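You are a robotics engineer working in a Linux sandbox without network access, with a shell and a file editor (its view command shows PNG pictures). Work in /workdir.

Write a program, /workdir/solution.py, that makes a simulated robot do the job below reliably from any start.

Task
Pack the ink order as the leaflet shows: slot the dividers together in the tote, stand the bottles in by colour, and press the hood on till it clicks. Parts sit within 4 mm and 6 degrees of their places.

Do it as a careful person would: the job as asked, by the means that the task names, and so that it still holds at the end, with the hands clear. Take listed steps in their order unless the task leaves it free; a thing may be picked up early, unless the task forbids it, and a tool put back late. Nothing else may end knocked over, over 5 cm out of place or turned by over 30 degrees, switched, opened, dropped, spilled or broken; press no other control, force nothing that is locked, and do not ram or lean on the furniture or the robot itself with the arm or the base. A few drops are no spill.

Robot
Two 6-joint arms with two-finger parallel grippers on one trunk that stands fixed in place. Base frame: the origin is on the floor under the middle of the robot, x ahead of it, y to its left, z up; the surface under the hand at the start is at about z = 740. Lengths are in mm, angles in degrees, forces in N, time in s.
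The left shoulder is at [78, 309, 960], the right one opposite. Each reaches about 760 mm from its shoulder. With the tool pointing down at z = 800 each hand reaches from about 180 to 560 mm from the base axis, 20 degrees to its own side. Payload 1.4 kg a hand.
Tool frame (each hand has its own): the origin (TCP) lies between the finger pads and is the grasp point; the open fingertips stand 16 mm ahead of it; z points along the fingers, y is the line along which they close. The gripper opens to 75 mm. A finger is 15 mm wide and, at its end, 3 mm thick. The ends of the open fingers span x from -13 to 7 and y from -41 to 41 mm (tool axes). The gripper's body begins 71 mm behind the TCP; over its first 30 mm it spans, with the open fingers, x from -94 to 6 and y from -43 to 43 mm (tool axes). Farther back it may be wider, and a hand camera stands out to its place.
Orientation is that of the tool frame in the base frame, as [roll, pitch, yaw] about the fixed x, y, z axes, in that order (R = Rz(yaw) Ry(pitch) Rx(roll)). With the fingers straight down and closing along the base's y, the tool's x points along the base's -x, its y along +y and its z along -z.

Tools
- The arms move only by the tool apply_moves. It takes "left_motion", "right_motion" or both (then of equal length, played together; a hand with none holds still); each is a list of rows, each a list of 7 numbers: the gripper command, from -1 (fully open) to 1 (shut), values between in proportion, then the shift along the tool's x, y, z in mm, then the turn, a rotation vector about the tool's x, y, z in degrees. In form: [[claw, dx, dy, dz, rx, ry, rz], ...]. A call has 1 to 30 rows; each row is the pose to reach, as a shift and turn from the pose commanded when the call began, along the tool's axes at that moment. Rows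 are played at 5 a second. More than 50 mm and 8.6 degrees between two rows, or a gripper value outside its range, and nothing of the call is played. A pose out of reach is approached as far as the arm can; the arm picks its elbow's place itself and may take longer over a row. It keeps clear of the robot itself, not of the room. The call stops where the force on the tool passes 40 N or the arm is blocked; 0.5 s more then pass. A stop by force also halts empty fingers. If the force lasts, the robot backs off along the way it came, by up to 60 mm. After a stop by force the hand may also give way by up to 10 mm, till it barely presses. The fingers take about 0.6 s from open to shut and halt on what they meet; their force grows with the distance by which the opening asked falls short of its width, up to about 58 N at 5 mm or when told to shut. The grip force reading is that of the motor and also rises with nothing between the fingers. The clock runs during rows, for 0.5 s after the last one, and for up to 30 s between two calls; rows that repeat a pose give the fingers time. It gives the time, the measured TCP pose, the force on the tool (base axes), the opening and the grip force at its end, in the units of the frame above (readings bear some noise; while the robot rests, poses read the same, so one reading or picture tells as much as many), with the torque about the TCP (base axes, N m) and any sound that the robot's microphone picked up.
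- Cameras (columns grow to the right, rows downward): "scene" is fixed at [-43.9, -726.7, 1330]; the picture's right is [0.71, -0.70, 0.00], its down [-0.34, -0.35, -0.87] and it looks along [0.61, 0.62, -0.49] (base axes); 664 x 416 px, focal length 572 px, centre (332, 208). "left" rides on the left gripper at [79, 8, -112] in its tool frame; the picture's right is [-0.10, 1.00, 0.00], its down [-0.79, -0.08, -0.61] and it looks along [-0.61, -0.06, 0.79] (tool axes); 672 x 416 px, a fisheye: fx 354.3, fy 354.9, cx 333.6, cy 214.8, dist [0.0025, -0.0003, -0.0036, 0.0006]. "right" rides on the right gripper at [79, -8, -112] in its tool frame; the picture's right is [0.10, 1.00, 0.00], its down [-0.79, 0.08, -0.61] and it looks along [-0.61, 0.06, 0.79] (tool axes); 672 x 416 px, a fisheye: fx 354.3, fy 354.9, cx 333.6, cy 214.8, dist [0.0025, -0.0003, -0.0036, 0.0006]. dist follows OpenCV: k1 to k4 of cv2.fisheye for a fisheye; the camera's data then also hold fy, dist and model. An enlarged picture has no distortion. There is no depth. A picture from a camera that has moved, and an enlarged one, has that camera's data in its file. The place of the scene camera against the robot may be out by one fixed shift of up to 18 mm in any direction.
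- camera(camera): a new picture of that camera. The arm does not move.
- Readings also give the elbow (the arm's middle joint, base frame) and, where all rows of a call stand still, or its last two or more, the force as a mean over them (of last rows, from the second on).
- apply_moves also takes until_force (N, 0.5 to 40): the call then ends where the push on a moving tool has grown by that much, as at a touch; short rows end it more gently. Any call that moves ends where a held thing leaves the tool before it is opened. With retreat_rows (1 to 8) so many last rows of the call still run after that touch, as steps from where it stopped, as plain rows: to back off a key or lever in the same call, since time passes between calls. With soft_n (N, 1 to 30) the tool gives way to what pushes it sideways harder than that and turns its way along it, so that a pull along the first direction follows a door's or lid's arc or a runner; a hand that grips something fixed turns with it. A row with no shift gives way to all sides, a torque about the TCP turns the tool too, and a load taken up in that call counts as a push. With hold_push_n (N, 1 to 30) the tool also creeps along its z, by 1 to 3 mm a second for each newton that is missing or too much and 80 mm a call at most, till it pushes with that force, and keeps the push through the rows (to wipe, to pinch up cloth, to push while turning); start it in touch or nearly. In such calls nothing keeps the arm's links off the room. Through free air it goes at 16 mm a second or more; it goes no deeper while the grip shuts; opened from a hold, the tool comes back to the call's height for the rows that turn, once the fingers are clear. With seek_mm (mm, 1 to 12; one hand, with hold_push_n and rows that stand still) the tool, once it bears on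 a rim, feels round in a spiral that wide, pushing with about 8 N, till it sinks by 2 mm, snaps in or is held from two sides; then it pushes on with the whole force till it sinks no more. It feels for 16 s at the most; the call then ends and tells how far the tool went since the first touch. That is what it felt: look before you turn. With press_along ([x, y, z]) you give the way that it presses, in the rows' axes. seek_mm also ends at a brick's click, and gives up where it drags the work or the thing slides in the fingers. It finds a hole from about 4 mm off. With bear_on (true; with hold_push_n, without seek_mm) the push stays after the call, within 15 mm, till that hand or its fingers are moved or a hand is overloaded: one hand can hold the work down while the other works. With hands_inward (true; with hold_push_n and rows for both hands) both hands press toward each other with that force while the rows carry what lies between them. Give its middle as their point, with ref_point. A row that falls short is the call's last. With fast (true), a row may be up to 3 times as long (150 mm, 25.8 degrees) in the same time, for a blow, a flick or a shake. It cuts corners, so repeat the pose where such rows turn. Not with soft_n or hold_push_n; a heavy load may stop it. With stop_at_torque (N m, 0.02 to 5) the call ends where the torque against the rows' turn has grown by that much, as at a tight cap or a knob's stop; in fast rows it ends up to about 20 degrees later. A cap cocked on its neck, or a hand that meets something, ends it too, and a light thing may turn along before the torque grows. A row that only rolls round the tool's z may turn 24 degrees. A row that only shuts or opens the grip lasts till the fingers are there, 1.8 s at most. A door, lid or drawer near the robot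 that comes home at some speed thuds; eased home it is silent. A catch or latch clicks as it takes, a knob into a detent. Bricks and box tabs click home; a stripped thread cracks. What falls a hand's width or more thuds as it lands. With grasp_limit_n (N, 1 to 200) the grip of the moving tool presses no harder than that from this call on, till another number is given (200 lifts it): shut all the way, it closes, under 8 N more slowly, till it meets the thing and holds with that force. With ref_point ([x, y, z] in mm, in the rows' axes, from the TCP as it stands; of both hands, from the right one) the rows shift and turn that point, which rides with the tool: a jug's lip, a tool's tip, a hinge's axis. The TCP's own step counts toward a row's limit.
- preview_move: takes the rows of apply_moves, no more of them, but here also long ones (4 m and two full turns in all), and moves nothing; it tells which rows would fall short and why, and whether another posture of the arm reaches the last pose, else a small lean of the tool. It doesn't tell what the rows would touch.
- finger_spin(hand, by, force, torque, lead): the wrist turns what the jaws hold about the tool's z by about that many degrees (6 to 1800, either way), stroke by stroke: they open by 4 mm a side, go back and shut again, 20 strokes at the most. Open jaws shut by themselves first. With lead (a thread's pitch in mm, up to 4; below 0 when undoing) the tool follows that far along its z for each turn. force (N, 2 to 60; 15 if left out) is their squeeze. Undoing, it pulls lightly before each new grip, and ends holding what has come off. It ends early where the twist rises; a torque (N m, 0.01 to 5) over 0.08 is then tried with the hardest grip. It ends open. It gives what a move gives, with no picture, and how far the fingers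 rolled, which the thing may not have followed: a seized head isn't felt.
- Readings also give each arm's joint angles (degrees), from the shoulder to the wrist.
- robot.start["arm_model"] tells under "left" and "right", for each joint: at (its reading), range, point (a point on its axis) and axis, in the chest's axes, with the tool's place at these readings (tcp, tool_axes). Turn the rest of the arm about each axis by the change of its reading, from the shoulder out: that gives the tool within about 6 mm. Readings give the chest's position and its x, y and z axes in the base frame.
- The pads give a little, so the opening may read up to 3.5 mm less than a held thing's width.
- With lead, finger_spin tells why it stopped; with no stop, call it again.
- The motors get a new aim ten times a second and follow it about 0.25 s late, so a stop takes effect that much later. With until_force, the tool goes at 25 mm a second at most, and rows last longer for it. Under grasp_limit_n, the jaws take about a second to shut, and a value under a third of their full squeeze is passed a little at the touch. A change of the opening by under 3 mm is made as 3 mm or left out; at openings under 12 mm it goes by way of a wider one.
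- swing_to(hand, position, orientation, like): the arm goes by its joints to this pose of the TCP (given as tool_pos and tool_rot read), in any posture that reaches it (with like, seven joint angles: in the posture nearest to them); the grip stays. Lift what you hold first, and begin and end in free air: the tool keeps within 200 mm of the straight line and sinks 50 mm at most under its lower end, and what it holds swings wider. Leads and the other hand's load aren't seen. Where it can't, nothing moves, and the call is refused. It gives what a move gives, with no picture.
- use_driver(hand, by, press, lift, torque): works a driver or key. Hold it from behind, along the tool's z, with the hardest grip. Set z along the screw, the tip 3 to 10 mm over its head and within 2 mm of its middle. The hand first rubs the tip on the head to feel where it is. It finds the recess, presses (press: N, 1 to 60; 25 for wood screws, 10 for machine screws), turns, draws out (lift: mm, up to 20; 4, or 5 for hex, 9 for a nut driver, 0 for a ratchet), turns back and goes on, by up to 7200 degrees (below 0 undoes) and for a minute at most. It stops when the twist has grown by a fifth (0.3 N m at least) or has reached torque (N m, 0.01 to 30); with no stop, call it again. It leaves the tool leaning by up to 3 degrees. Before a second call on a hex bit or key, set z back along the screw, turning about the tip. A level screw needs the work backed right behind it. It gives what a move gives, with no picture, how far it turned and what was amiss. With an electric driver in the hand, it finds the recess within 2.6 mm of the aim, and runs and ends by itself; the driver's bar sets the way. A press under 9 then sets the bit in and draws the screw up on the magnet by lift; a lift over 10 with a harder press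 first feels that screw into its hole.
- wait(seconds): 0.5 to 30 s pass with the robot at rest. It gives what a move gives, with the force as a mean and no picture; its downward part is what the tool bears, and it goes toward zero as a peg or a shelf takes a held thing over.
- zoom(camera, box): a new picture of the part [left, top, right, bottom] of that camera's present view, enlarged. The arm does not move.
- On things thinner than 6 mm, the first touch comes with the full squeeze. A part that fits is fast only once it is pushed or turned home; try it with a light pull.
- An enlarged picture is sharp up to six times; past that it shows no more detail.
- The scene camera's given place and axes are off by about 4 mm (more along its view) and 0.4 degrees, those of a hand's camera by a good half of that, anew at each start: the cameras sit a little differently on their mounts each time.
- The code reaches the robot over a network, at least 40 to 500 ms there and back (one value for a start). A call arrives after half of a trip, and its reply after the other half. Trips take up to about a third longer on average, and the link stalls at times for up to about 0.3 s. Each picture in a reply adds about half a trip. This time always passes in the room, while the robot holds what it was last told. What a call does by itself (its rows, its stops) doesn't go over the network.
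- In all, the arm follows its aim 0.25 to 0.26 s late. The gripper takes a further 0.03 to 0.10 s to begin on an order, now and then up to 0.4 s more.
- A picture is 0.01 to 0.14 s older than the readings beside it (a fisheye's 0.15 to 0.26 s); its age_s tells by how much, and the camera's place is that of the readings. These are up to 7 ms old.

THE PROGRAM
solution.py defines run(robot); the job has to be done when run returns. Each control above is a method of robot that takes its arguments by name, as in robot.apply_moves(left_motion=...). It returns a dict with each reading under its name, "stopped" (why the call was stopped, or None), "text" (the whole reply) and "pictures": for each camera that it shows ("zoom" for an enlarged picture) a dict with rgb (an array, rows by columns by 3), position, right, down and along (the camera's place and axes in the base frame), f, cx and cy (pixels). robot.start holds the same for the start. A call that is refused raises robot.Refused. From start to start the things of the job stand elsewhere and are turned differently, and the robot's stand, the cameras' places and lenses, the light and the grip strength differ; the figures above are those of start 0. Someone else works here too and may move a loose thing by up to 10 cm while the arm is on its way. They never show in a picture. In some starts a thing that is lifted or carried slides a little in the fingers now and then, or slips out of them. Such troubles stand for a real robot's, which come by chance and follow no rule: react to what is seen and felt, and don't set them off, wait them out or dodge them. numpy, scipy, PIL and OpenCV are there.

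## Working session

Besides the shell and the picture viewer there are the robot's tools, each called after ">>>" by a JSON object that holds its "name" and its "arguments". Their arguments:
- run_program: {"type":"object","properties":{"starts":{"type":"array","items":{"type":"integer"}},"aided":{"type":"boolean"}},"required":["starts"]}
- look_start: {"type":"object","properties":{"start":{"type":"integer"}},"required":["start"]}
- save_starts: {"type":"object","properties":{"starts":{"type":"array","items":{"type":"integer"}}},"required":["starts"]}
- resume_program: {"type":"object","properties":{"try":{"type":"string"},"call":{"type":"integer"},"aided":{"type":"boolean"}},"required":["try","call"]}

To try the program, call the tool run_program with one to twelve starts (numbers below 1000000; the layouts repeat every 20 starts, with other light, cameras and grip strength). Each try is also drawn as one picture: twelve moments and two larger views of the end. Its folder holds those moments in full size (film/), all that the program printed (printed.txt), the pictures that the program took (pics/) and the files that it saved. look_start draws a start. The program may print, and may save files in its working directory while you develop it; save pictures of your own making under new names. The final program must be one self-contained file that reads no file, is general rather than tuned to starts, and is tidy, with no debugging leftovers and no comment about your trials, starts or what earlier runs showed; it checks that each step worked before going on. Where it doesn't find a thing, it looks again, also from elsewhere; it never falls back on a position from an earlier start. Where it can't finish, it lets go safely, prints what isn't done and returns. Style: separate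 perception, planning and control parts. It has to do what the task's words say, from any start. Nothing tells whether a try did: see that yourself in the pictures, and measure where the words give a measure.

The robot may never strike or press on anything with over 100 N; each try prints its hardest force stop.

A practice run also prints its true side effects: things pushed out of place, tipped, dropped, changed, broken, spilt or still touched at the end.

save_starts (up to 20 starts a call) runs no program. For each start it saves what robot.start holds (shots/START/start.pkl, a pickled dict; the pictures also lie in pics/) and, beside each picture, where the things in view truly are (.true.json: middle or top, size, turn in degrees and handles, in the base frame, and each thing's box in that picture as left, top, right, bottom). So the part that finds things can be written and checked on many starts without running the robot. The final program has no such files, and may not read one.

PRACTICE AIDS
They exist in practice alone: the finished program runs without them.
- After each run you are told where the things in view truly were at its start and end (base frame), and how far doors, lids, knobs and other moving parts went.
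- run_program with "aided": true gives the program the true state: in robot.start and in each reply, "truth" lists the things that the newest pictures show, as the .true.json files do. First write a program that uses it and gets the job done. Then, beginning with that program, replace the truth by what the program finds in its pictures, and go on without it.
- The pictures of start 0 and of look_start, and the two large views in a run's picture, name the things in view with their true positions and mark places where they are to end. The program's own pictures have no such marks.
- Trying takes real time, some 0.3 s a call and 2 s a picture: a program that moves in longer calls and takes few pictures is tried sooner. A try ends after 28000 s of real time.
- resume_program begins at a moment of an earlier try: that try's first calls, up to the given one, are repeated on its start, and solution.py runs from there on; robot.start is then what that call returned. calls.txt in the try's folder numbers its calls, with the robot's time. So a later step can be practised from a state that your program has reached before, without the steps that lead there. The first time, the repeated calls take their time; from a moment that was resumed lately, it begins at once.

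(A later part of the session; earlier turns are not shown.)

```bash
cd /workdir && ./mk.sh && cat src/20_models.py src/25_kinematics.py && cat src/50_planning.py
```

```text
2337 solution.py


# =============================================================================
# The shapes of the things and of the hand.
# =============================================================================

OTHER, HAND, PLASTIC, WOOD, CARD, LABEL, BLACK, BLUE, RED, YELLOW, PLAIN, GLASS = range(12)

TABLE = 740.0
TOTE_INSIDE, TOTE_OUTSIDE = (74.5, 99.5), (77.55, 102.55)   # half sizes; its y axis is the long one
TOTE_FLOOR, TOTE_RIM, TOTE_FLANGE = 7.6, 61.9, 49.2
PITCH = 50.0                    # from cell to cell
LONG, SHORT, DIVIDER_HEIGHT = 197.0, 147.0, 72.0
DIVIDER_TOP = TOTE_FLOOR + DIVIDER_HEIGHT
RACK_FLOOR, RACK_PITCH, RACK_BARS = 6.0, 38.0, 24.0
BOTTLE_RADIUS, BOTTLE_HEIGHT, CAP_RADIUS = 21.5, 102.0, 13.0
HOOD_SIZE = (105.5, 80.5, 67.5)     # half length, half width, height
HANDLE_SIZE, HANDLE_CENTRE = (34.8, 8.0, 12.8), (0, 0, 80.8)    # half sizes
CAP_CENTRE = (0, 0, BOTTLE_HEIGHT - 9)
FULL_OPENING = 75.0
# Sections of a finger in the tool frame: z, x from, x to, thickness.
FINGER = np.array([(16, -8.9, 4.9, 2.9), (0, -19.6, 5.6, 4.4), (-30, -55, 5.5, 14.2), (-58, -95, 6, 23)])
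FINGERTIP = np.array([1.0, 0.0, 16.0])     # where the shut fingers bear when they press


def tote_body():
    """The tote, over the origin on the table."""
    (a, b), wall = TOTE_INSIDE, TOTE_OUTSIDE[0] - TOTE_INSIDE[0]
    solids = [block((-a - wall, a + wall), (-b - wall, b + wall), (4.5, TOTE_FLOOR), PLASTIC),
              block((-a - wall - 0.2, -a - wall), (-60.1, 60.1), (13.5, 37.5), LABEL)]
    section = [(0, TOTE_FLOOR), (wall, TOTE_FLOOR), (wall, 58.85), (0.8, TOTE_RIM), (0, TOTE_RIM)]
    rib = [(2, TOTE_FLOOR), (5.25, TOTE_FLOOR), (5.25, 61.1), (4.95, 61.1), (2, 55.8)]
    flange = (TOTE_FLANGE - 4.6, TOTE_FLANGE)
    for s in (-1, 1):
        solids += [
            Solid([(s * (a + d), e * (b + d), z) for d, z in section for e in (-1, 1)], PLASTIC),
            Solid([(e * (a + d), s * (b + d), z) for d, z in section for e in (-1, 1)], PLASTIC),
            block((s * (a + wall), s * (a + 9)), (-b - wall, b + wall), flange, PLASTIC),
            block((-a - 9, a + 9), (s * (b + wall), s * (b + 9)), flange, PLASTIC)]
        for e in (-1, 1):
            solids += [Solid([(e * PITCH / 2 + k * d, s * y, z) for d, z in rib for y in (b, b - 6)],
                             PLASTIC) for k in (-1, 1)]
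    return Body(solids)


def nest_body():
    """The wooden nest, in which the tote has about a millimetre of play."""
    solids = [block((-94.35, 94.35), (-119.3, 119.3), (0, 4.5), WOOD)]
    for e, s in itertools.product((-1, 1), repeat=2):
        solids += [block((e * 94.35, e * 78.85), (s * 103.8, s * 69.7), (4.5, 17.2), WOOD),
                   block((e * 94.35, e * 44.75), (s * 119.3, s * 103.8), (4.5, 17.2), WOOD)]
    return Body(solids)


def divider_body(length):
    """A divider along x, standing on the origin: long with slots up, short with slots down."""
    slots = (-PITCH, 0, PITCH) if length == LONG else (-PITCH / 2, PITCH / 2)
    cuts, root, top = [-length / 2, *slots, length / 2], 35.3, DIVIDER_HEIGHT

    def flank(x, side):
        if x not in slots:
            return [(x, root), (x, top)]
        return [(x + 2 * side, root), (x + 2 * side, top - 6.2), (x + 5 * side, top)]

    faces = [[(x, z) for x in (cuts[0], cuts[-1]) for z in (0, root)]]
    faces += [flank(left, 1) + flank(right, -1) for left, right in zip(cuts, cuts[1:])]
    return Body([Solid([(x, y, z if length == LONG else top - z) for x, z in face for y in (-1.5, 1.5)],
                       CARD) for face in faces])


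def rack_body():
    """The empty rack, standing on the origin; its grooves run along x."""
    solids = [block((-61, 61), (-95, 95), (0, RACK_FLOOR), WOOD)]
    solids += [block((-60, 60), (y + 2 * s, y + 12 * s), (RACK_FLOOR, RACK_BARS), WOOD)
               for y in RACK_PITCH * np.arange(-2, 3) for s in (-1, 1)]
    return Body(solids)


def bottle_body(colour):
    """A bottle as it looks: rounded corners and gloss take a little off its upper part."""
    return RoundBody([(21.5, 0.3, 21.5, 24.6, PLAIN), (21.75, 24.6, 21.75, 49.6, LABEL),
                      (21.2, 49.6, 20.8, 68, colour), (20.8, 68, 9.2, 82, colour),
                      (12.6, 82, 11.7, 101.9, colour)])


def hood_body(walls):
    """The hood along x, standing on the origin, or its handle alone."""
    a, b, top = HOOD_SIZE
    return RoundedBlock(HANDLE_CENTRE, HANDLE_SIZE, 3.3, YELLOW,
                        [block((-a, a), (-b, b), (0, top), GLASS)] * walls)


def hand_body(opening, margin=0.0):
    """Fingers, body and wrist in the tool frame, grown by a margin."""
    half, m = opening / 2, margin
    wide = max(43, half + 24) + m
    sections = (FINGER + [[m, 0, 0, 0], [0] * 4, [0] * 4, [0] * 4]).tolist()
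    solids = [block((-95 - m, 7 + m), (-wide, wide), (-92, -56 + m), HAND, False),
              block((-86, -14 + m), (-30 - m, 30 + m), (-200, -92), HAND, False)]
    for s in (-1, 1):
        solids += [Solid([(x, s * y, z) for z, x0, x1, thick in pair
                          for x in (x0 - m, x1 + m) for y in (half - m, half + thick + m)], HAND, False)
                   for pair in zip(sections, sections[1:])]
    return Body(solids)


def fingertips_body():
    """The ends of the fully open fingers, for finding them in the hand's own picture."""
    return Body([Solid([(x, s * y, z) for z, x0, x1, thick in FINGER[:2] for x in (x0, x1)
                        for y in (FULL_OPENING / 2, FULL_OPENING / 2 + thick)], PLAIN) for s in (-1, 1)])


def hand_probes(opening):
    """Points on the fingers, and on the rest of the hand, for telling what it would touch."""
    half, wide = opening / 2, max(43, opening / 2 + 24)
    fingers = [(x, s * y, z) for z in (16, 8, 0, -8, -18, -30, -44) for s in (-1, 1)
               for x0, x1, thick in [[np.interp(-z, -FINGER[:, 0], FINGER[:, k]) for k in (1, 2, 3)]]
               for x in np.linspace(x0, x1, 3) for y in (half, half + thick)]
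    rest = [(x, y, z) for x in (-95, -60, -25, 7) for y in np.linspace(-wide, wide, 5) for z in (-58, -92)]
    rest += list(itertools.product((73, 88, 102), (-20, 0, 20), (-137, -123, -109)))
    rest += [(x, 0, -123) for x in (15, 35, 55)]
    rest += [(-44 + 38 * np.cos(a), 38 * np.sin(a), z) for a in np.arange(6) * np.pi / 3
             for z in (-130, -180, -240)]
    return np.array(fingers), np.array(rest, float)


TOTE, NEST, RACK = tote_body(), nest_body(), rack_body()
DIVIDERS = {length: divider_body(length) for length in (LONG, SHORT)}
BOTTLES = {colour: bottle_body(colour) for colour in (BLACK, BLUE, RED)}
COLOUR_NAMES = {BLACK: "black", BLUE: "blue", RED: "red"}
BOTTLE_TOP = np.array([(r * np.cos(a), r * np.sin(a), z) for a in np.arange(8) * np.pi / 4
                       for r, z in ((10, BOTTLE_HEIGHT), (18, 71))])
BOTTLE_FLANKS = np.array([(0, s * y, z) for s in (-1, 0, 1)
                          for y, z in ((18, 4), (18, 25), (18, 45), (18, 66), (10, 84), (10, 99))])
CELLS = {BLACK: [(0, y * PITCH, TOTE_FLOOR) for y in (-1.5, -0.5, 0.5, 1.5)],
         BLUE: [(x * PITCH, y * PITCH, TOTE_FLOOR) for x in (-1, 1) for y in (-0.5, 0.5)],
         RED: [(x * PITCH, y * PITCH, TOTE_FLOOR) for x in (-1, 1) for y in (-1.5, 1.5)]}
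ALL_CELLS = list(itertools.chain(*CELLS.values()))
DIVIDER_SEATS = ([(upright([x, 0, TOTE_FLOOR], -90), LONG) for x in (PITCH / 2, -PITCH / 2)]
                 + [(upright([0, y, TOTE_FLOOR]), SHORT) for y in (-PITCH, 0, PITCH)])
RACK_LENGTHS = (SHORT, SHORT, SHORT, LONG, LONG)
RACK_PLACES = [pose([0, RACK_PITCH * (i - 2), RACK_FLOOR]) for i in range(5)]
HOOD, HANDLE = hood_body(walls=True), hood_body(walls=False)
HOOD_SEAT = upright([0, 0, TOTE_FLANGE], -90)
BOTTLE_HULL = RoundBody([(23, 0, 23, 74, OTHER), (14.5, 74, 14.5, BOTTLE_HEIGHT, OTHER)], sides=8)
TOTE_HULL = Body(
    [block((-95, 95), (-120, 120), (0, 18), OTHER)]
    + [block((74.5 * s, 83.5 * s), (-108.5, 108.5), (0, TOTE_RIM), OTHER) for s in (-1, 1)]
    + [block((-83.5, 83.5), (93.5 * s, 108.5 * s), (0, TOTE_RIM), OTHER) for s in (-1, 1)])
RACK_HULL = Body([block((-61, 61), (-95, 95), (0, RACK_BARS), OTHER)])
TRUNK_HULL = Body([block((-200, 160), (-405, 405), (0, 852), OTHER), block((-200, 90), (-405, 405), (0, 960), OTHER)])
# The room that the leaflet may take up, in the tote's frame.
LEAFLET_HULL = Body([Solid([(x, y, z) for x, z in ((125, 0), (215, 270), (400, 0), (400, 270))
                            for y in (-240, 240)], OTHER)])


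# =============================================================================
# The arms' kinematics.
# =============================================================================

class Linkage:
    """One arm: a swivel, three parallel joints, a sideways wrist joint and a roll."""

    def __init__(self, start, side):
        model = start["arm_model"][side]
        used = np.linalg.norm(model["axis"], axis=1) > 0.5
        self.at, self.limits = np.array(model["at"])[used], np.array(model["range"])[used]
        self.points = np.array(model["point"])[used] + start["chest position"]
        self.axes = unit(np.array(model["axis"])[used])
        self.tool = pose(np.add(model["tcp"], start["chest position"]), nearest_rotation(model["tool_axes"]))
        _, shoulder, elbow, pitch, swing, roll = self.points
        wrist = roll + self.axes[5] * ((swing - roll) @ self.axes[5])
        self.wrist = apply(inverse(self.tool), wrist)
        self.lengths = np.linalg.norm(np.diff([shoulder, elbow, pitch, wrist], axis=0), axis=1)
        angles = self._angles(self.tool)[0]
        self.signs = np.sign(wrap(self._angles(self.forward(self.at + 1)[0])[0] - angles))
        self.zero = self.at - self.signs * angles

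    def forward(self, joints):
        """The tool's pose, and each joint's point and axis."""
        frame, points, axes = np.eye(4), [], []
        for point, axis, change in zip(self.points, self.axes, joints - self.at):
            points.append(apply(frame, point))
            axes.append(frame[:3, :3] @ axis)
            rotation = turn(axis * change)
            frame = frame @ pose(point - rotation @ point, rotation)
        return frame @ self.tool, np.array(points), np.array(axes)

    def _angles(self, tools):
        upper, lower, hand = self.lengths
        x, z = tools[..., :3, 0], tools[..., :3, 2]
        wrist = tools[..., :3, :3] @ self.wrist + tools[..., :3, 3]
        out = unit((wrist - self.points[0]) * [1, 1, 0])
        left = np.cross(UP, out)
        link = unit(z - left * np.sum(z * left, -1, keepdims=True))
        span = wrist - hand * link - self.points[1, 2] * UP - self.points[0] * [1, 1, 0]
        ahead = np.sum(span * out, -1) - np.hypot(*(self.points[1] - self.points[0])[:2])
        far = np.hypot(ahead, span[..., 2])
        bend = np.arccos(np.clip((far ** 2 - upper ** 2 - lower ** 2) / (2 * upper * lower), -1, 1))
        shoulder = np.arctan2(ahead, span[..., 2]) - np.arctan2(lower * np.sin(bend),
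                                                                upper + lower * np.cos(bend))
        pitch = np.pi / 2 - np.arctan2(link[..., 2], np.sum(link * out, -1))
        across = np.cross(link, left)
        angles = [np.arctan2(out[..., 1], out[..., 0]), shoulder, bend, pitch - shoulder - bend,
                  np.arcsin(np.sum(z * left, -1)),
                  np.arctan2(np.sum(np.cross(x, across) * z, -1), -np.sum(x * across, -1))]
        return np.degrees(np.stack(angles, -1)), upper + lower - far

    def solve(self, tools):
        """The joint angles for tool poses, and the reach that is left, in mm."""
        angles, slack = self._angles(np.asarray(tools))
        return wrap(self.signs * angles + self.zero), slack

    def room(self, joints):
        """The degrees left to the nearest joint limit, or to a nearly straight elbow."""
        to_limit = np.minimum(joints - self.limits[:, 0], self.limits[:, 1] - joints).min(-1)
        return np.minimum(2 * (to_limit - 1.5), joints[..., 2] - self.zero[2] - 19)


# =============================================================================
# Planning: grasps, clearances and paths.
# =============================================================================

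AMPLE = 30.0            # a clearance beyond which more makes no difference
FINGER_CREDIT = 9.0     # the fingers may come this much closer to things than the rest of the hand
RELAY_COST = 45.0       # of setting a bottle down on its way
MISS_COST = 150.0       # of a grasp like one that has failed
BOTTLE_HANDS = {"right": 0, "left": 8}      # the cost of using each hand for a bottle
DIVIDER_OPENING, BOTTLE_OPENING, NARROW_OPENING, WIDE_OPENING, HOOD_OPENING = 18.0, 44.0, 38.0, 58.0, 36.0
TRUNK_FRONT = 200.0     # the tool stays ahead of this
# Changes of the joints that arch a path upward and tuck it in toward the shoulder, the smallest first.
DETOURS = sorted((np.array([0, -arch - tuck, 1.8 * tuck, -0.8 * tuck, 0, 0])
                  for tuck in (0, 6, 12, 20, 30) for arch in (0, 2, 4, 7, 10, 14)), key=lambda change: -change[1])


def obstacles(scene, *apart):
    """What a hand must keep clear of, as (body, pose) pairs."""
    placed = [(thing.hull, thing.frame) for thing in scene.things if thing not in apart]
    return placed + [(LEAFLET_HULL, scene.tote.frame), (TRUNK_HULL, np.eye(4))]


def partner_body(hand):
    return hand_body(hand.partner.opening, 10), hand.partner.frame


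def clearance(frames, points, placed):
    """For each pose, the least distance of the points that ride on it from the table and the bodies."""
    frames = np.asarray(frames)
    cloud = (points @ frames[:, :3, :3].transpose(0, 2, 1) + frames[:, None, :3, 3]).reshape(-1, 3)
    least = np.minimum(cloud[:, 2] - TABLE, AMPLE)
    for body, frame in placed:
        local = apply(inverse(frame), cloud)
        near = np.all((local > body.corners.min(0) - AMPLE) & (local < body.corners.max(0) + AMPLE), 1)
        if near.any():
            least[near] = np.minimum(least[near], body.clearance(local[near]))
    return least.reshape(len(frames), -1).min(1)


def hand_clearance(tools, opening, placed):
    fingers, rest = hand_probes(opening)
    return np.minimum(clearance(tools, fingers, placed) + FINGER_CREDIT, clearance(tools, rest, placed))


def within_reach(hand, tool, pivot, most=40):
    """The joints for a pose, tipped toward the robot about a pivot if it is out of reach, and that tip."""
    outward = unit((tool[:3, 3] - hand.linkage.points[0]) * [1, 1, 0])
    tips = np.arange(0, most + 0.1, 0.5)
    joints, room = hand.joints_for([turned_about(tool, pivot, tip * np.cross(outward, UP)) for tip in tips])
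    first = np.flatnonzero(room >= 1)
    return (joints[first[0]], tips[first[0]]) if len(first) else (None, np.inf)


def straight_path(hand, *goals, pivot=(0, 0, 0), step=10.0):
    """Joints along straight lines of the tool; pivot is in the tool frame."""
    tools = []
    for start, goal in zip((hand.frame, *goals), goals):
        change = offset(start, goal)
< truncated lines 279-325 >
...poses that will do, each with its cost."""
    thing: object
    options: list
    top: float              # the hand must also reach the thing with its origin at this height
    others: tuple = ()      # obstacles besides the things


@dataclass
class Transfer:
    """One hand's way of taking a thing from where it is to a goal."""
    cost: float = np.inf
    hand: object = None
    thing: object = None
    source: np.ndarray = None   # the thing's pose, among those that look the same
    grip: np.ndarray = None     # the tool's pose in the thing's frame
    goal: np.ndarray = None
    opening: float = 0.0

    def poised(self, distance):
        """The tool's pose some way short of its grip on the thing."""
        tool = self.thing.frame @ self.grip
        return shifted(tool, distance * unit(UP - tool[:3, 1] * tool[2, 1]))

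    def keep_turn(self, anchor):
        """Of the thing's newly measured pose, keep only where one of its points is."""
        shift = apply(self.thing.frame, anchor) - apply(self.source, anchor)
        self.thing.move_to(shifted(self.source, shift), self.thing.holder)


def alike(frame, yaws, cost=0.0):
    return [(nudge(frame, [0, 0, 0, 0, 0, yaw]), cost) for yaw in yaws]


def rate_end(scene, hand, end, grips, opening):
    """For each grip the cost of the best option, by the room to move and to things, and that option."""
    frames, costs = (np.array(column) for column in zip(*end.options))
    tools = frames[:, None] @ np.array([grip for grip, _ in grips])
    raised = tools.copy()
    raised[..., 2, 3] += end.top - frames[:, None, 2, 3]
    joints, room = hand.joints_for(tools)
    room = np.minimum(room, hand.joints_for(raised)[1])
    gaps = np.zeros_like(room)
    if (room >= 1).any():
        gaps[room >= 1] = hand_clearance(tools[room >= 1], opening, [*obstacles(scene, end.thing), *end.others])
    misses = sum(np.abs((tools - missed) / [0.25, 0.25, 0.25, 25]).max((2, 3)) < 1 for missed in scene.misses)
    costs = (costs[:, None] + MISS_COST * misses + np.where(gaps < 5, np.inf, 0.35 * np.maximum(24 - gaps, 0) ** 2)
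             + 0.15 * np.maximum(22 - room, 0) ** 2
             + 0.04 * np.abs(joints[..., 5]) + 0.1 * np.abs(joints[..., 4] - 90))
    return costs.min(0), frames[costs.argmin(0)]


def plan_transfers(scene, hand_costs, sources, goals, grips, opening):
    """For each source and each goal the cheapest transfer; the grips come with their costs."""
    table = [[Transfer() for _ in goals] for _ in sources]
    for side, hand_cost in hand_costs.items():
        hand = scene.hands[side]
        rated = [[rate_end(scene, hand, end, grips, opening) for end in ends] for ends in (sources, goals)]
        for (i, (taking, taken)), (j, (putting, put)) in itertools.product(*map(enumerate, rated)):
            costs = hand_cost + taking + putting + [cost for _, cost in grips]
            k = costs.argmin()
            if costs[k] < table[i][j].cost:
                table[i][j] = Transfer(costs[k], hand, sources[i].thing, taken[k], grips[k][0], put[k], opening)
    return table


def cheapest(*rows):
    return min(itertools.chain(*rows), key=lambda transfer: transfer.cost, default=Transfer())


def plan_route(scene, sources, stops, goals, hold, *relay_holds):
    """A bottle's transfer to a goal, or first to a stop on the table if that is better.

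    A hold is a list of grips and the opening for them.
    """
    transfers = partial(plan_transfers, scene, BOTTLE_HANDS)
    direct = cheapest(*transfers(sources, goals, *hold))
    if direct.cost < RELAY_COST + 40:
        return direct
    onward = [cheapest(row).cost + RELAY_COST for row in transfers(stops, goals, *hold)]
    return cheapest([direct], *([replace(first, cost=first.cost + rest) for first, rest in zip(row, onward)]
                                for way in (hold, *relay_holds) for row in transfers(sources, stops, *way)))


def free_spots(scene, radius, *apart):
    """Places on the table with nothing within a radius."""
    spots = np.array([(x, y, TABLE) for x in range(360, 561, 50) for y in range(-476, 477, 56)], float)
    gaps = [body.clearance(apply(inverse(frame), spots + 10 * UP)) for body, frame in obstacles(scene, *apart)]
    return spots[np.min(gaps, 0) > radius]


def plan_set_down(scene, hand):
    """A pose on the table for what a hand holds."""
    load = hand.load
    spots = free_spots(scene, np.linalg.norm(load.hull.corners[:, :2], axis=1).max() + 25, load)
    frames = [lying(spot + BOTTLE_RADIUS * UP, heading) @ upright([0, 0, -50], side) for spot in spots
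              for heading in range(0, 360, 30) for side in (0, 180)] if load.colour in BOTTLES else []
    options = [(frame, 500) for frame in frames] + [option for spot in spots for option in alike(
        pose(spot), range(0, 360, 15), 0.1 * np.linalg.norm(spot - load.middle))]
    if options:
        costs, goals = rate_end(scene, hand, End(load, options, TABLE + 50), [(inverse(load.place), 0)], hand.opening)
        if np.isfinite(costs[0]):
            return goals[0]
    raise Failure(f"there is no place to set the {load.name} down")


def plan_divider(scene, dividers, seat, length):
    """A divider is gripped on its top edge between the slots, by fingers that lean along it.

    Far away it may be let go once it is in its guides, and go in leaning toward the robot.
    """
    spots = {LONG: {-85: 12, -70: 9, -25: 0, -12: 3, 0: 8, 12: 3, 25: 0}, SHORT: {-60: 11, -50: 9, -3: 0}}[length]
    grips = [(pose([x, 0, DIVIDER_HEIGHT - 10], tool_rotation(0, lean)), cost + 0.5 * abs(lean - 20))
             for x, cost in spots.items() for lean in np.arange(5, 71, 2.5)]
    endings = [(0, 0, 0), (18, 0, 20), (34, 0, 30)]
    if length == LONG:
        endings += [(42, 0, 36)] + [(45, s * roll, 36 + 5 * roll) for roll in (4, 8, 10, 12) for s in (-1, 1)]
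    options = [(frame @ pose([0, 0, height], turn([roll, 0, 0])), cost) for height, roll, cost in endings
               for frame, _ in alike(scene.tote.frame @ seat, (0, 180))]
    goal = End(None, options, TABLE + (TOTE_RIM if length == LONG else DIVIDER_TOP) + 5)
    sources = [End(divider, alike(divider.frame, (0, 180)), divider.frame[2, 3] + 20) for divider in dividers]
    return cheapest(*plan_transfers(scene, {"left": 0, "right": 25}, sources, [goal], grips, DIVIDER_OPENING))


def standing_end(bottle, position, yaws=range(-90, 91, 10)):
    in_tote = position[2] > TABLE + TOTE_FLOOR / 2 and (bottle is None or bottle.holder is not None)
    return End(bottle, alike(pose(position), yaws), TABLE + (DIVIDER_TOP + 10 if in_tote else 20))


def lying_end(bottle, middle, heading, cost=0.0):
    options = [(lying(middle, heading) @ upright(-BOTTLE_HULL.middle, side + roll), cost + 0.01 * roll ** 2)
               for side in (0, 180) for roll in range(-36, 37, 12)]
    return End(bottle, options, middle[2] + 40)


CAP_GRIPS = [(pose(CAP_CENTRE + 3 * UP, tool_rotation(0, lean)), 0.025 * (lean - 20) ** 2)
             for lean in np.arange(10, 61, 2.5)]
SIDE_GRIPS = [(pose(CAP_CENTRE, tool_rotation(0, lean)) @ pose([0, 0, -7]), 0.1 * abs(lean - 60))
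              for lean in (*range(-65, -34, 5), *range(35, 126, 5))]
BODY_GRIPS = [(pose([0, 0, z], tool_rotation(0, lean)) @ pose([0, 0, -6]), 40 + 0.2 * abs(lean - 110) + abs(z - 36))
              for z in (12, 36) for lean in range(70, 156, 7)]


def plan_bottle(scene, bottles, cells):
    """The next move of a standing bottle, toward the cell that is hardest to reach."""
    if not (bottles and cells):
        return Transfer()
    sources = [standing_end(bottle, bottle.frame[:3, 3]) for bottle in bottles]
    goals = [standing_end(None, apply(scene.tote.frame, cell)) for cell in cells]
    for goal in goals:
        goal.thing = next((bottle for bottle in bottles if bottle.holder is scene.tote), None)
    table = plan_transfers(scene, BOTTLE_HANDS, sources, goals, CAP_GRIPS, BOTTLE_OPENING)
    hardest = np.argmax([cheapest(column).cost for column in zip(*table)])
    stops = [standing_end(None, spot) for spot in free_spots(scene, BOTTLE_RADIUS + 28)]
    return plan_route(scene, sources, stops, [goals[hardest]], (CAP_GRIPS, BOTTLE_OPENING))


def plan_centring(scene, bottle):
    """A grip on a bottle that stays in its cell."""
    end = standing_end(bottle, bottle.frame[:3, 3])
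    return cheapest(*plan_transfers(scene, BOTTLE_HANDS, [end], [end], CAP_GRIPS, BOTTLE_OPENING))


def plan_raising(scene, bottle):
    """A lying bottle is gripped across its cap and stood up, or first laid down where that can be done."""
    heading = np.degrees(np.arctan2(bottle.frame[1, 2], bottle.frame[0, 2]))
    goals = [replace(standing_end(None, spot, range(-180, 180, 15)), thing=bottle)
             for spot in free_spots(scene, BOTTLE_RADIUS + 28, bottle)]
    spots = sorted(free_spots(scene, BOTTLE_HEIGHT / 2 + 25, bottle),
                   key=lambda spot: np.linalg.norm(spot - bottle.middle))
    stops = [lying_end(bottle, spot + BOTTLE_RADIUS * UP, way, 3 * rank)
             for rank, spot in enumerate(spots[:14]) for way in range(-90, 91, 45)]
    return plan_route(scene, [lying_end(bottle, bottle.middle, heading)], stops, goals,
                      (SIDE_GRIPS, NARROW_OPENING), (BODY_GRIPS, WIDE_OPENING))


def plan_clearing(scene, bottle):
    """Take the nearest standing bottle that can be moved away from one that cannot be got at."""
    def distance(position):
        return np.linalg.norm(position[:2] - apply(bottle.frame, CAP_CENTRE)[:2])

    near = sorted((other for other in scene.bottles() if other.holder is None and other is not bottle
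                   and not is_lying(other.frame) and distance(other.middle) < 170), key=lambda b: distance(b.middle))
    goals = [standing_end(None, spot) for spot in free_spots(scene, BOTTLE_RADIUS + 28) if distance(spot) > 190]
    sources = [standing_end(other, other.frame[:3, 3]) for other in near]
    table = plan_transfers(scene, BOTTLE_HANDS, sources, goals, CAP_GRIPS, BOTTLE_OPENING)
    return next((plan for plan in map(cheapest, table) if plan.hand), Transfer())


def plan_hood(scene):
    """The hood is gripped across its handle, by fingers that lean along it."""
    grips = [(pose([x, 0, HOOD_SIZE[2] + 18], tool_rotation(0, lean)), 0.4 * abs(x) + 0.5 * abs(lean - 15))
             for x in (0, -10, -18) for lean in np.arange(5, 76, 2.5)]
    source = End(scene.hood, alike(scene.hood.frame, (0, 180)), scene.hood.frame[2, 3] + 30)
    goal = End(scene.hood, alike(scene.tote.frame @ HOOD_SEAT, (0, 180)), TABLE + TOTE_FLOOR + BOTTLE_HEIGHT + 14)
    return cheapest(*plan_transfers(scene, {"left": 0, "right": 8}, [source], [goal], grips, HOOD_OPENING))


def plan_press(scene, hands, point, others=()):
    """One of the hands, and its pose with the shut fingertips on a point."""
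    grips = [(pose(rotation=tool_rotation(0, lean)) @ pose(-FINGERTIP), abs(lean - 10.0))
             for lean in np.arange(5, 51, 2.5)]
    end = End(None, alike(pose(point + 10 * UP), np.arange(-60, 61, 5)), point[2] + 25, others)
    best = cheapest(*plan_transfers(scene, {hand.side: 0 for hand in hands}, [end], [end], grips, 0))
    if best.hand is None:
        raise Failure("no hand can press there")
    return best.hand, shifted(best.goal @ best.grip, -10 * UP)


def plan_hood_press(scene, force):
    """A hand on each end of the hood: on its middle line, or as much nearer as it takes to bring a force to bear."""
    for x in (0, -18, -35, -50):
        posts = []
        for side, y in (("left", 78), ("right", -78)):
            point = apply(scene.tote.frame, [x, y, TOTE_FLANGE + HOOD_SIZE[2]])
            posts.append(plan_press(scene, [scene.hands[side]], point, [(hand_body(0), tool) for _, tool in posts]))
        if sum(hand.strength(hand.joints_for(tool)[0]) for hand, tool in posts) > force:
            break
    return posts


@dataclass
class Gate:
    """A level that a point of a thing has to pass on its way in; poses are in the tote's frame."""
    key: list               # that point, in the thing's frame
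    goal: np.ndarray        # the thing's pose as it passes
    tolerances: list = ()   # of its shift and turn about the point; the third is for the hovering height
    way: list = ()          # or else the poses by which it feels its way through
    aim: float = -7.0       # the height to go for
    passed: float = -2.0    # the height that counts as through
    slack: float = 0.0      # and how much higher, where two pushes get no farther


def divider_gates(seat, length, roll):
    """A divider goes in with its front raised and a little ahead, is drawn back to the wall, and is levelled."""
    end = length / 2

    def tipped(along, ahead, level, tip):
        lifted = seat @ pose([ahead + along, 0, level - TOTE_FLOOR], turn([roll, 0, 0]) @ turn([0, -tip, 0]))
        return lifted @ pose([-along, 0, 0])

    if length == LONG:
        first = Gate([-end, 0, 0], tipped(-end, 3, TOTE_RIM, 4), [2, 1.5, 3, 2, 1.3, 0.9])
        stations = [(-4, 3, 3.2), (-3, -7, 0.5) if abs(roll) > 5 else (-3, -12, 1)]
    else:
        first = Gate([0, 0, 0], tipped(0, 4.5, DIVIDER_TOP, 5.5), [2.5, 1.5, 3, 1.5, 2, 1.5])
        stations = [(4, 4, 5), (-4, 2, 4.5), (-3, -14, 2)]
    way = [tipped(end, ahead, TOTE_RIM + level, tip) for ahead, level, tip in stations]
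    return [first, Gate([end, 0, 0], tipped(end, 0, TOTE_RIM, 0), way=way)]


def mouth_gate(seat):
    return Gate([0, 0, 0], shifted(seat, DIVIDER_HEIGHT * UP), [1.1, 1.1, 3, 2, 2, 30])


def floor_gate(seat):
    return Gate([0, 0, 0], seat, [1.0, 1.0, 4, 1.2, 1.2, 30], aim=-1.0, passed=3.0, slack=9.0)


def hood_gates(seat, corner):
    """The hood goes on with one corner lowered and a little outside, is drawn against the tote, and is levelled."""
    outward = np.array([*corner, 0])
    key = outward * [TOTE_OUTSIDE[1], TOTE_OUTSIDE[0], 0]

    def tipped(outside, level, share):
        shift = outside * outward + (level + TOTE_RIM - TOTE_FLANGE) * UP
        return seat @ pose(key + shift, turn(share * np.cross(UP, outward * [4.7, 6.7, 0]))) @ pose(-key)

    stations = [(4.5, -12, 1), (-3.5, -13, 1), (-3, -13.5, 0.35), (-1.5, -14, 0)]
    return [Gate(key, tipped(4.5, 0, 1), [2.5, 2.5, 3, 1.5, 1.5, 1.2]),
            Gate(-key, tipped(0, 0, 0), way=[tipped(*station) for station in stations], passed=-6.0)]


def plan_hood_routes(scene, hand, seat):
    """The hood's gates for the corners that may go first: those on the hand's side, with room to move, are best."""
    rated = []
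    for corner in itertools.product((-1, 1), repeat=2):
        gates = hood_gates(seat, corner)
        frames = scene.tote.frame @ np.array([gates[0].goal, *gates[1].way])
        room = hand.joints_for(frames @ inverse(hand.load.place))[1].min()
        rated.append((room - 3 * corner[0] * (room > 3), gates))
    rated.sort(key=lambda item: -item[0])
    return [gates for rank, (merit, gates) in enumerate(rated[:3]) if merit > 0 or not rank]
```

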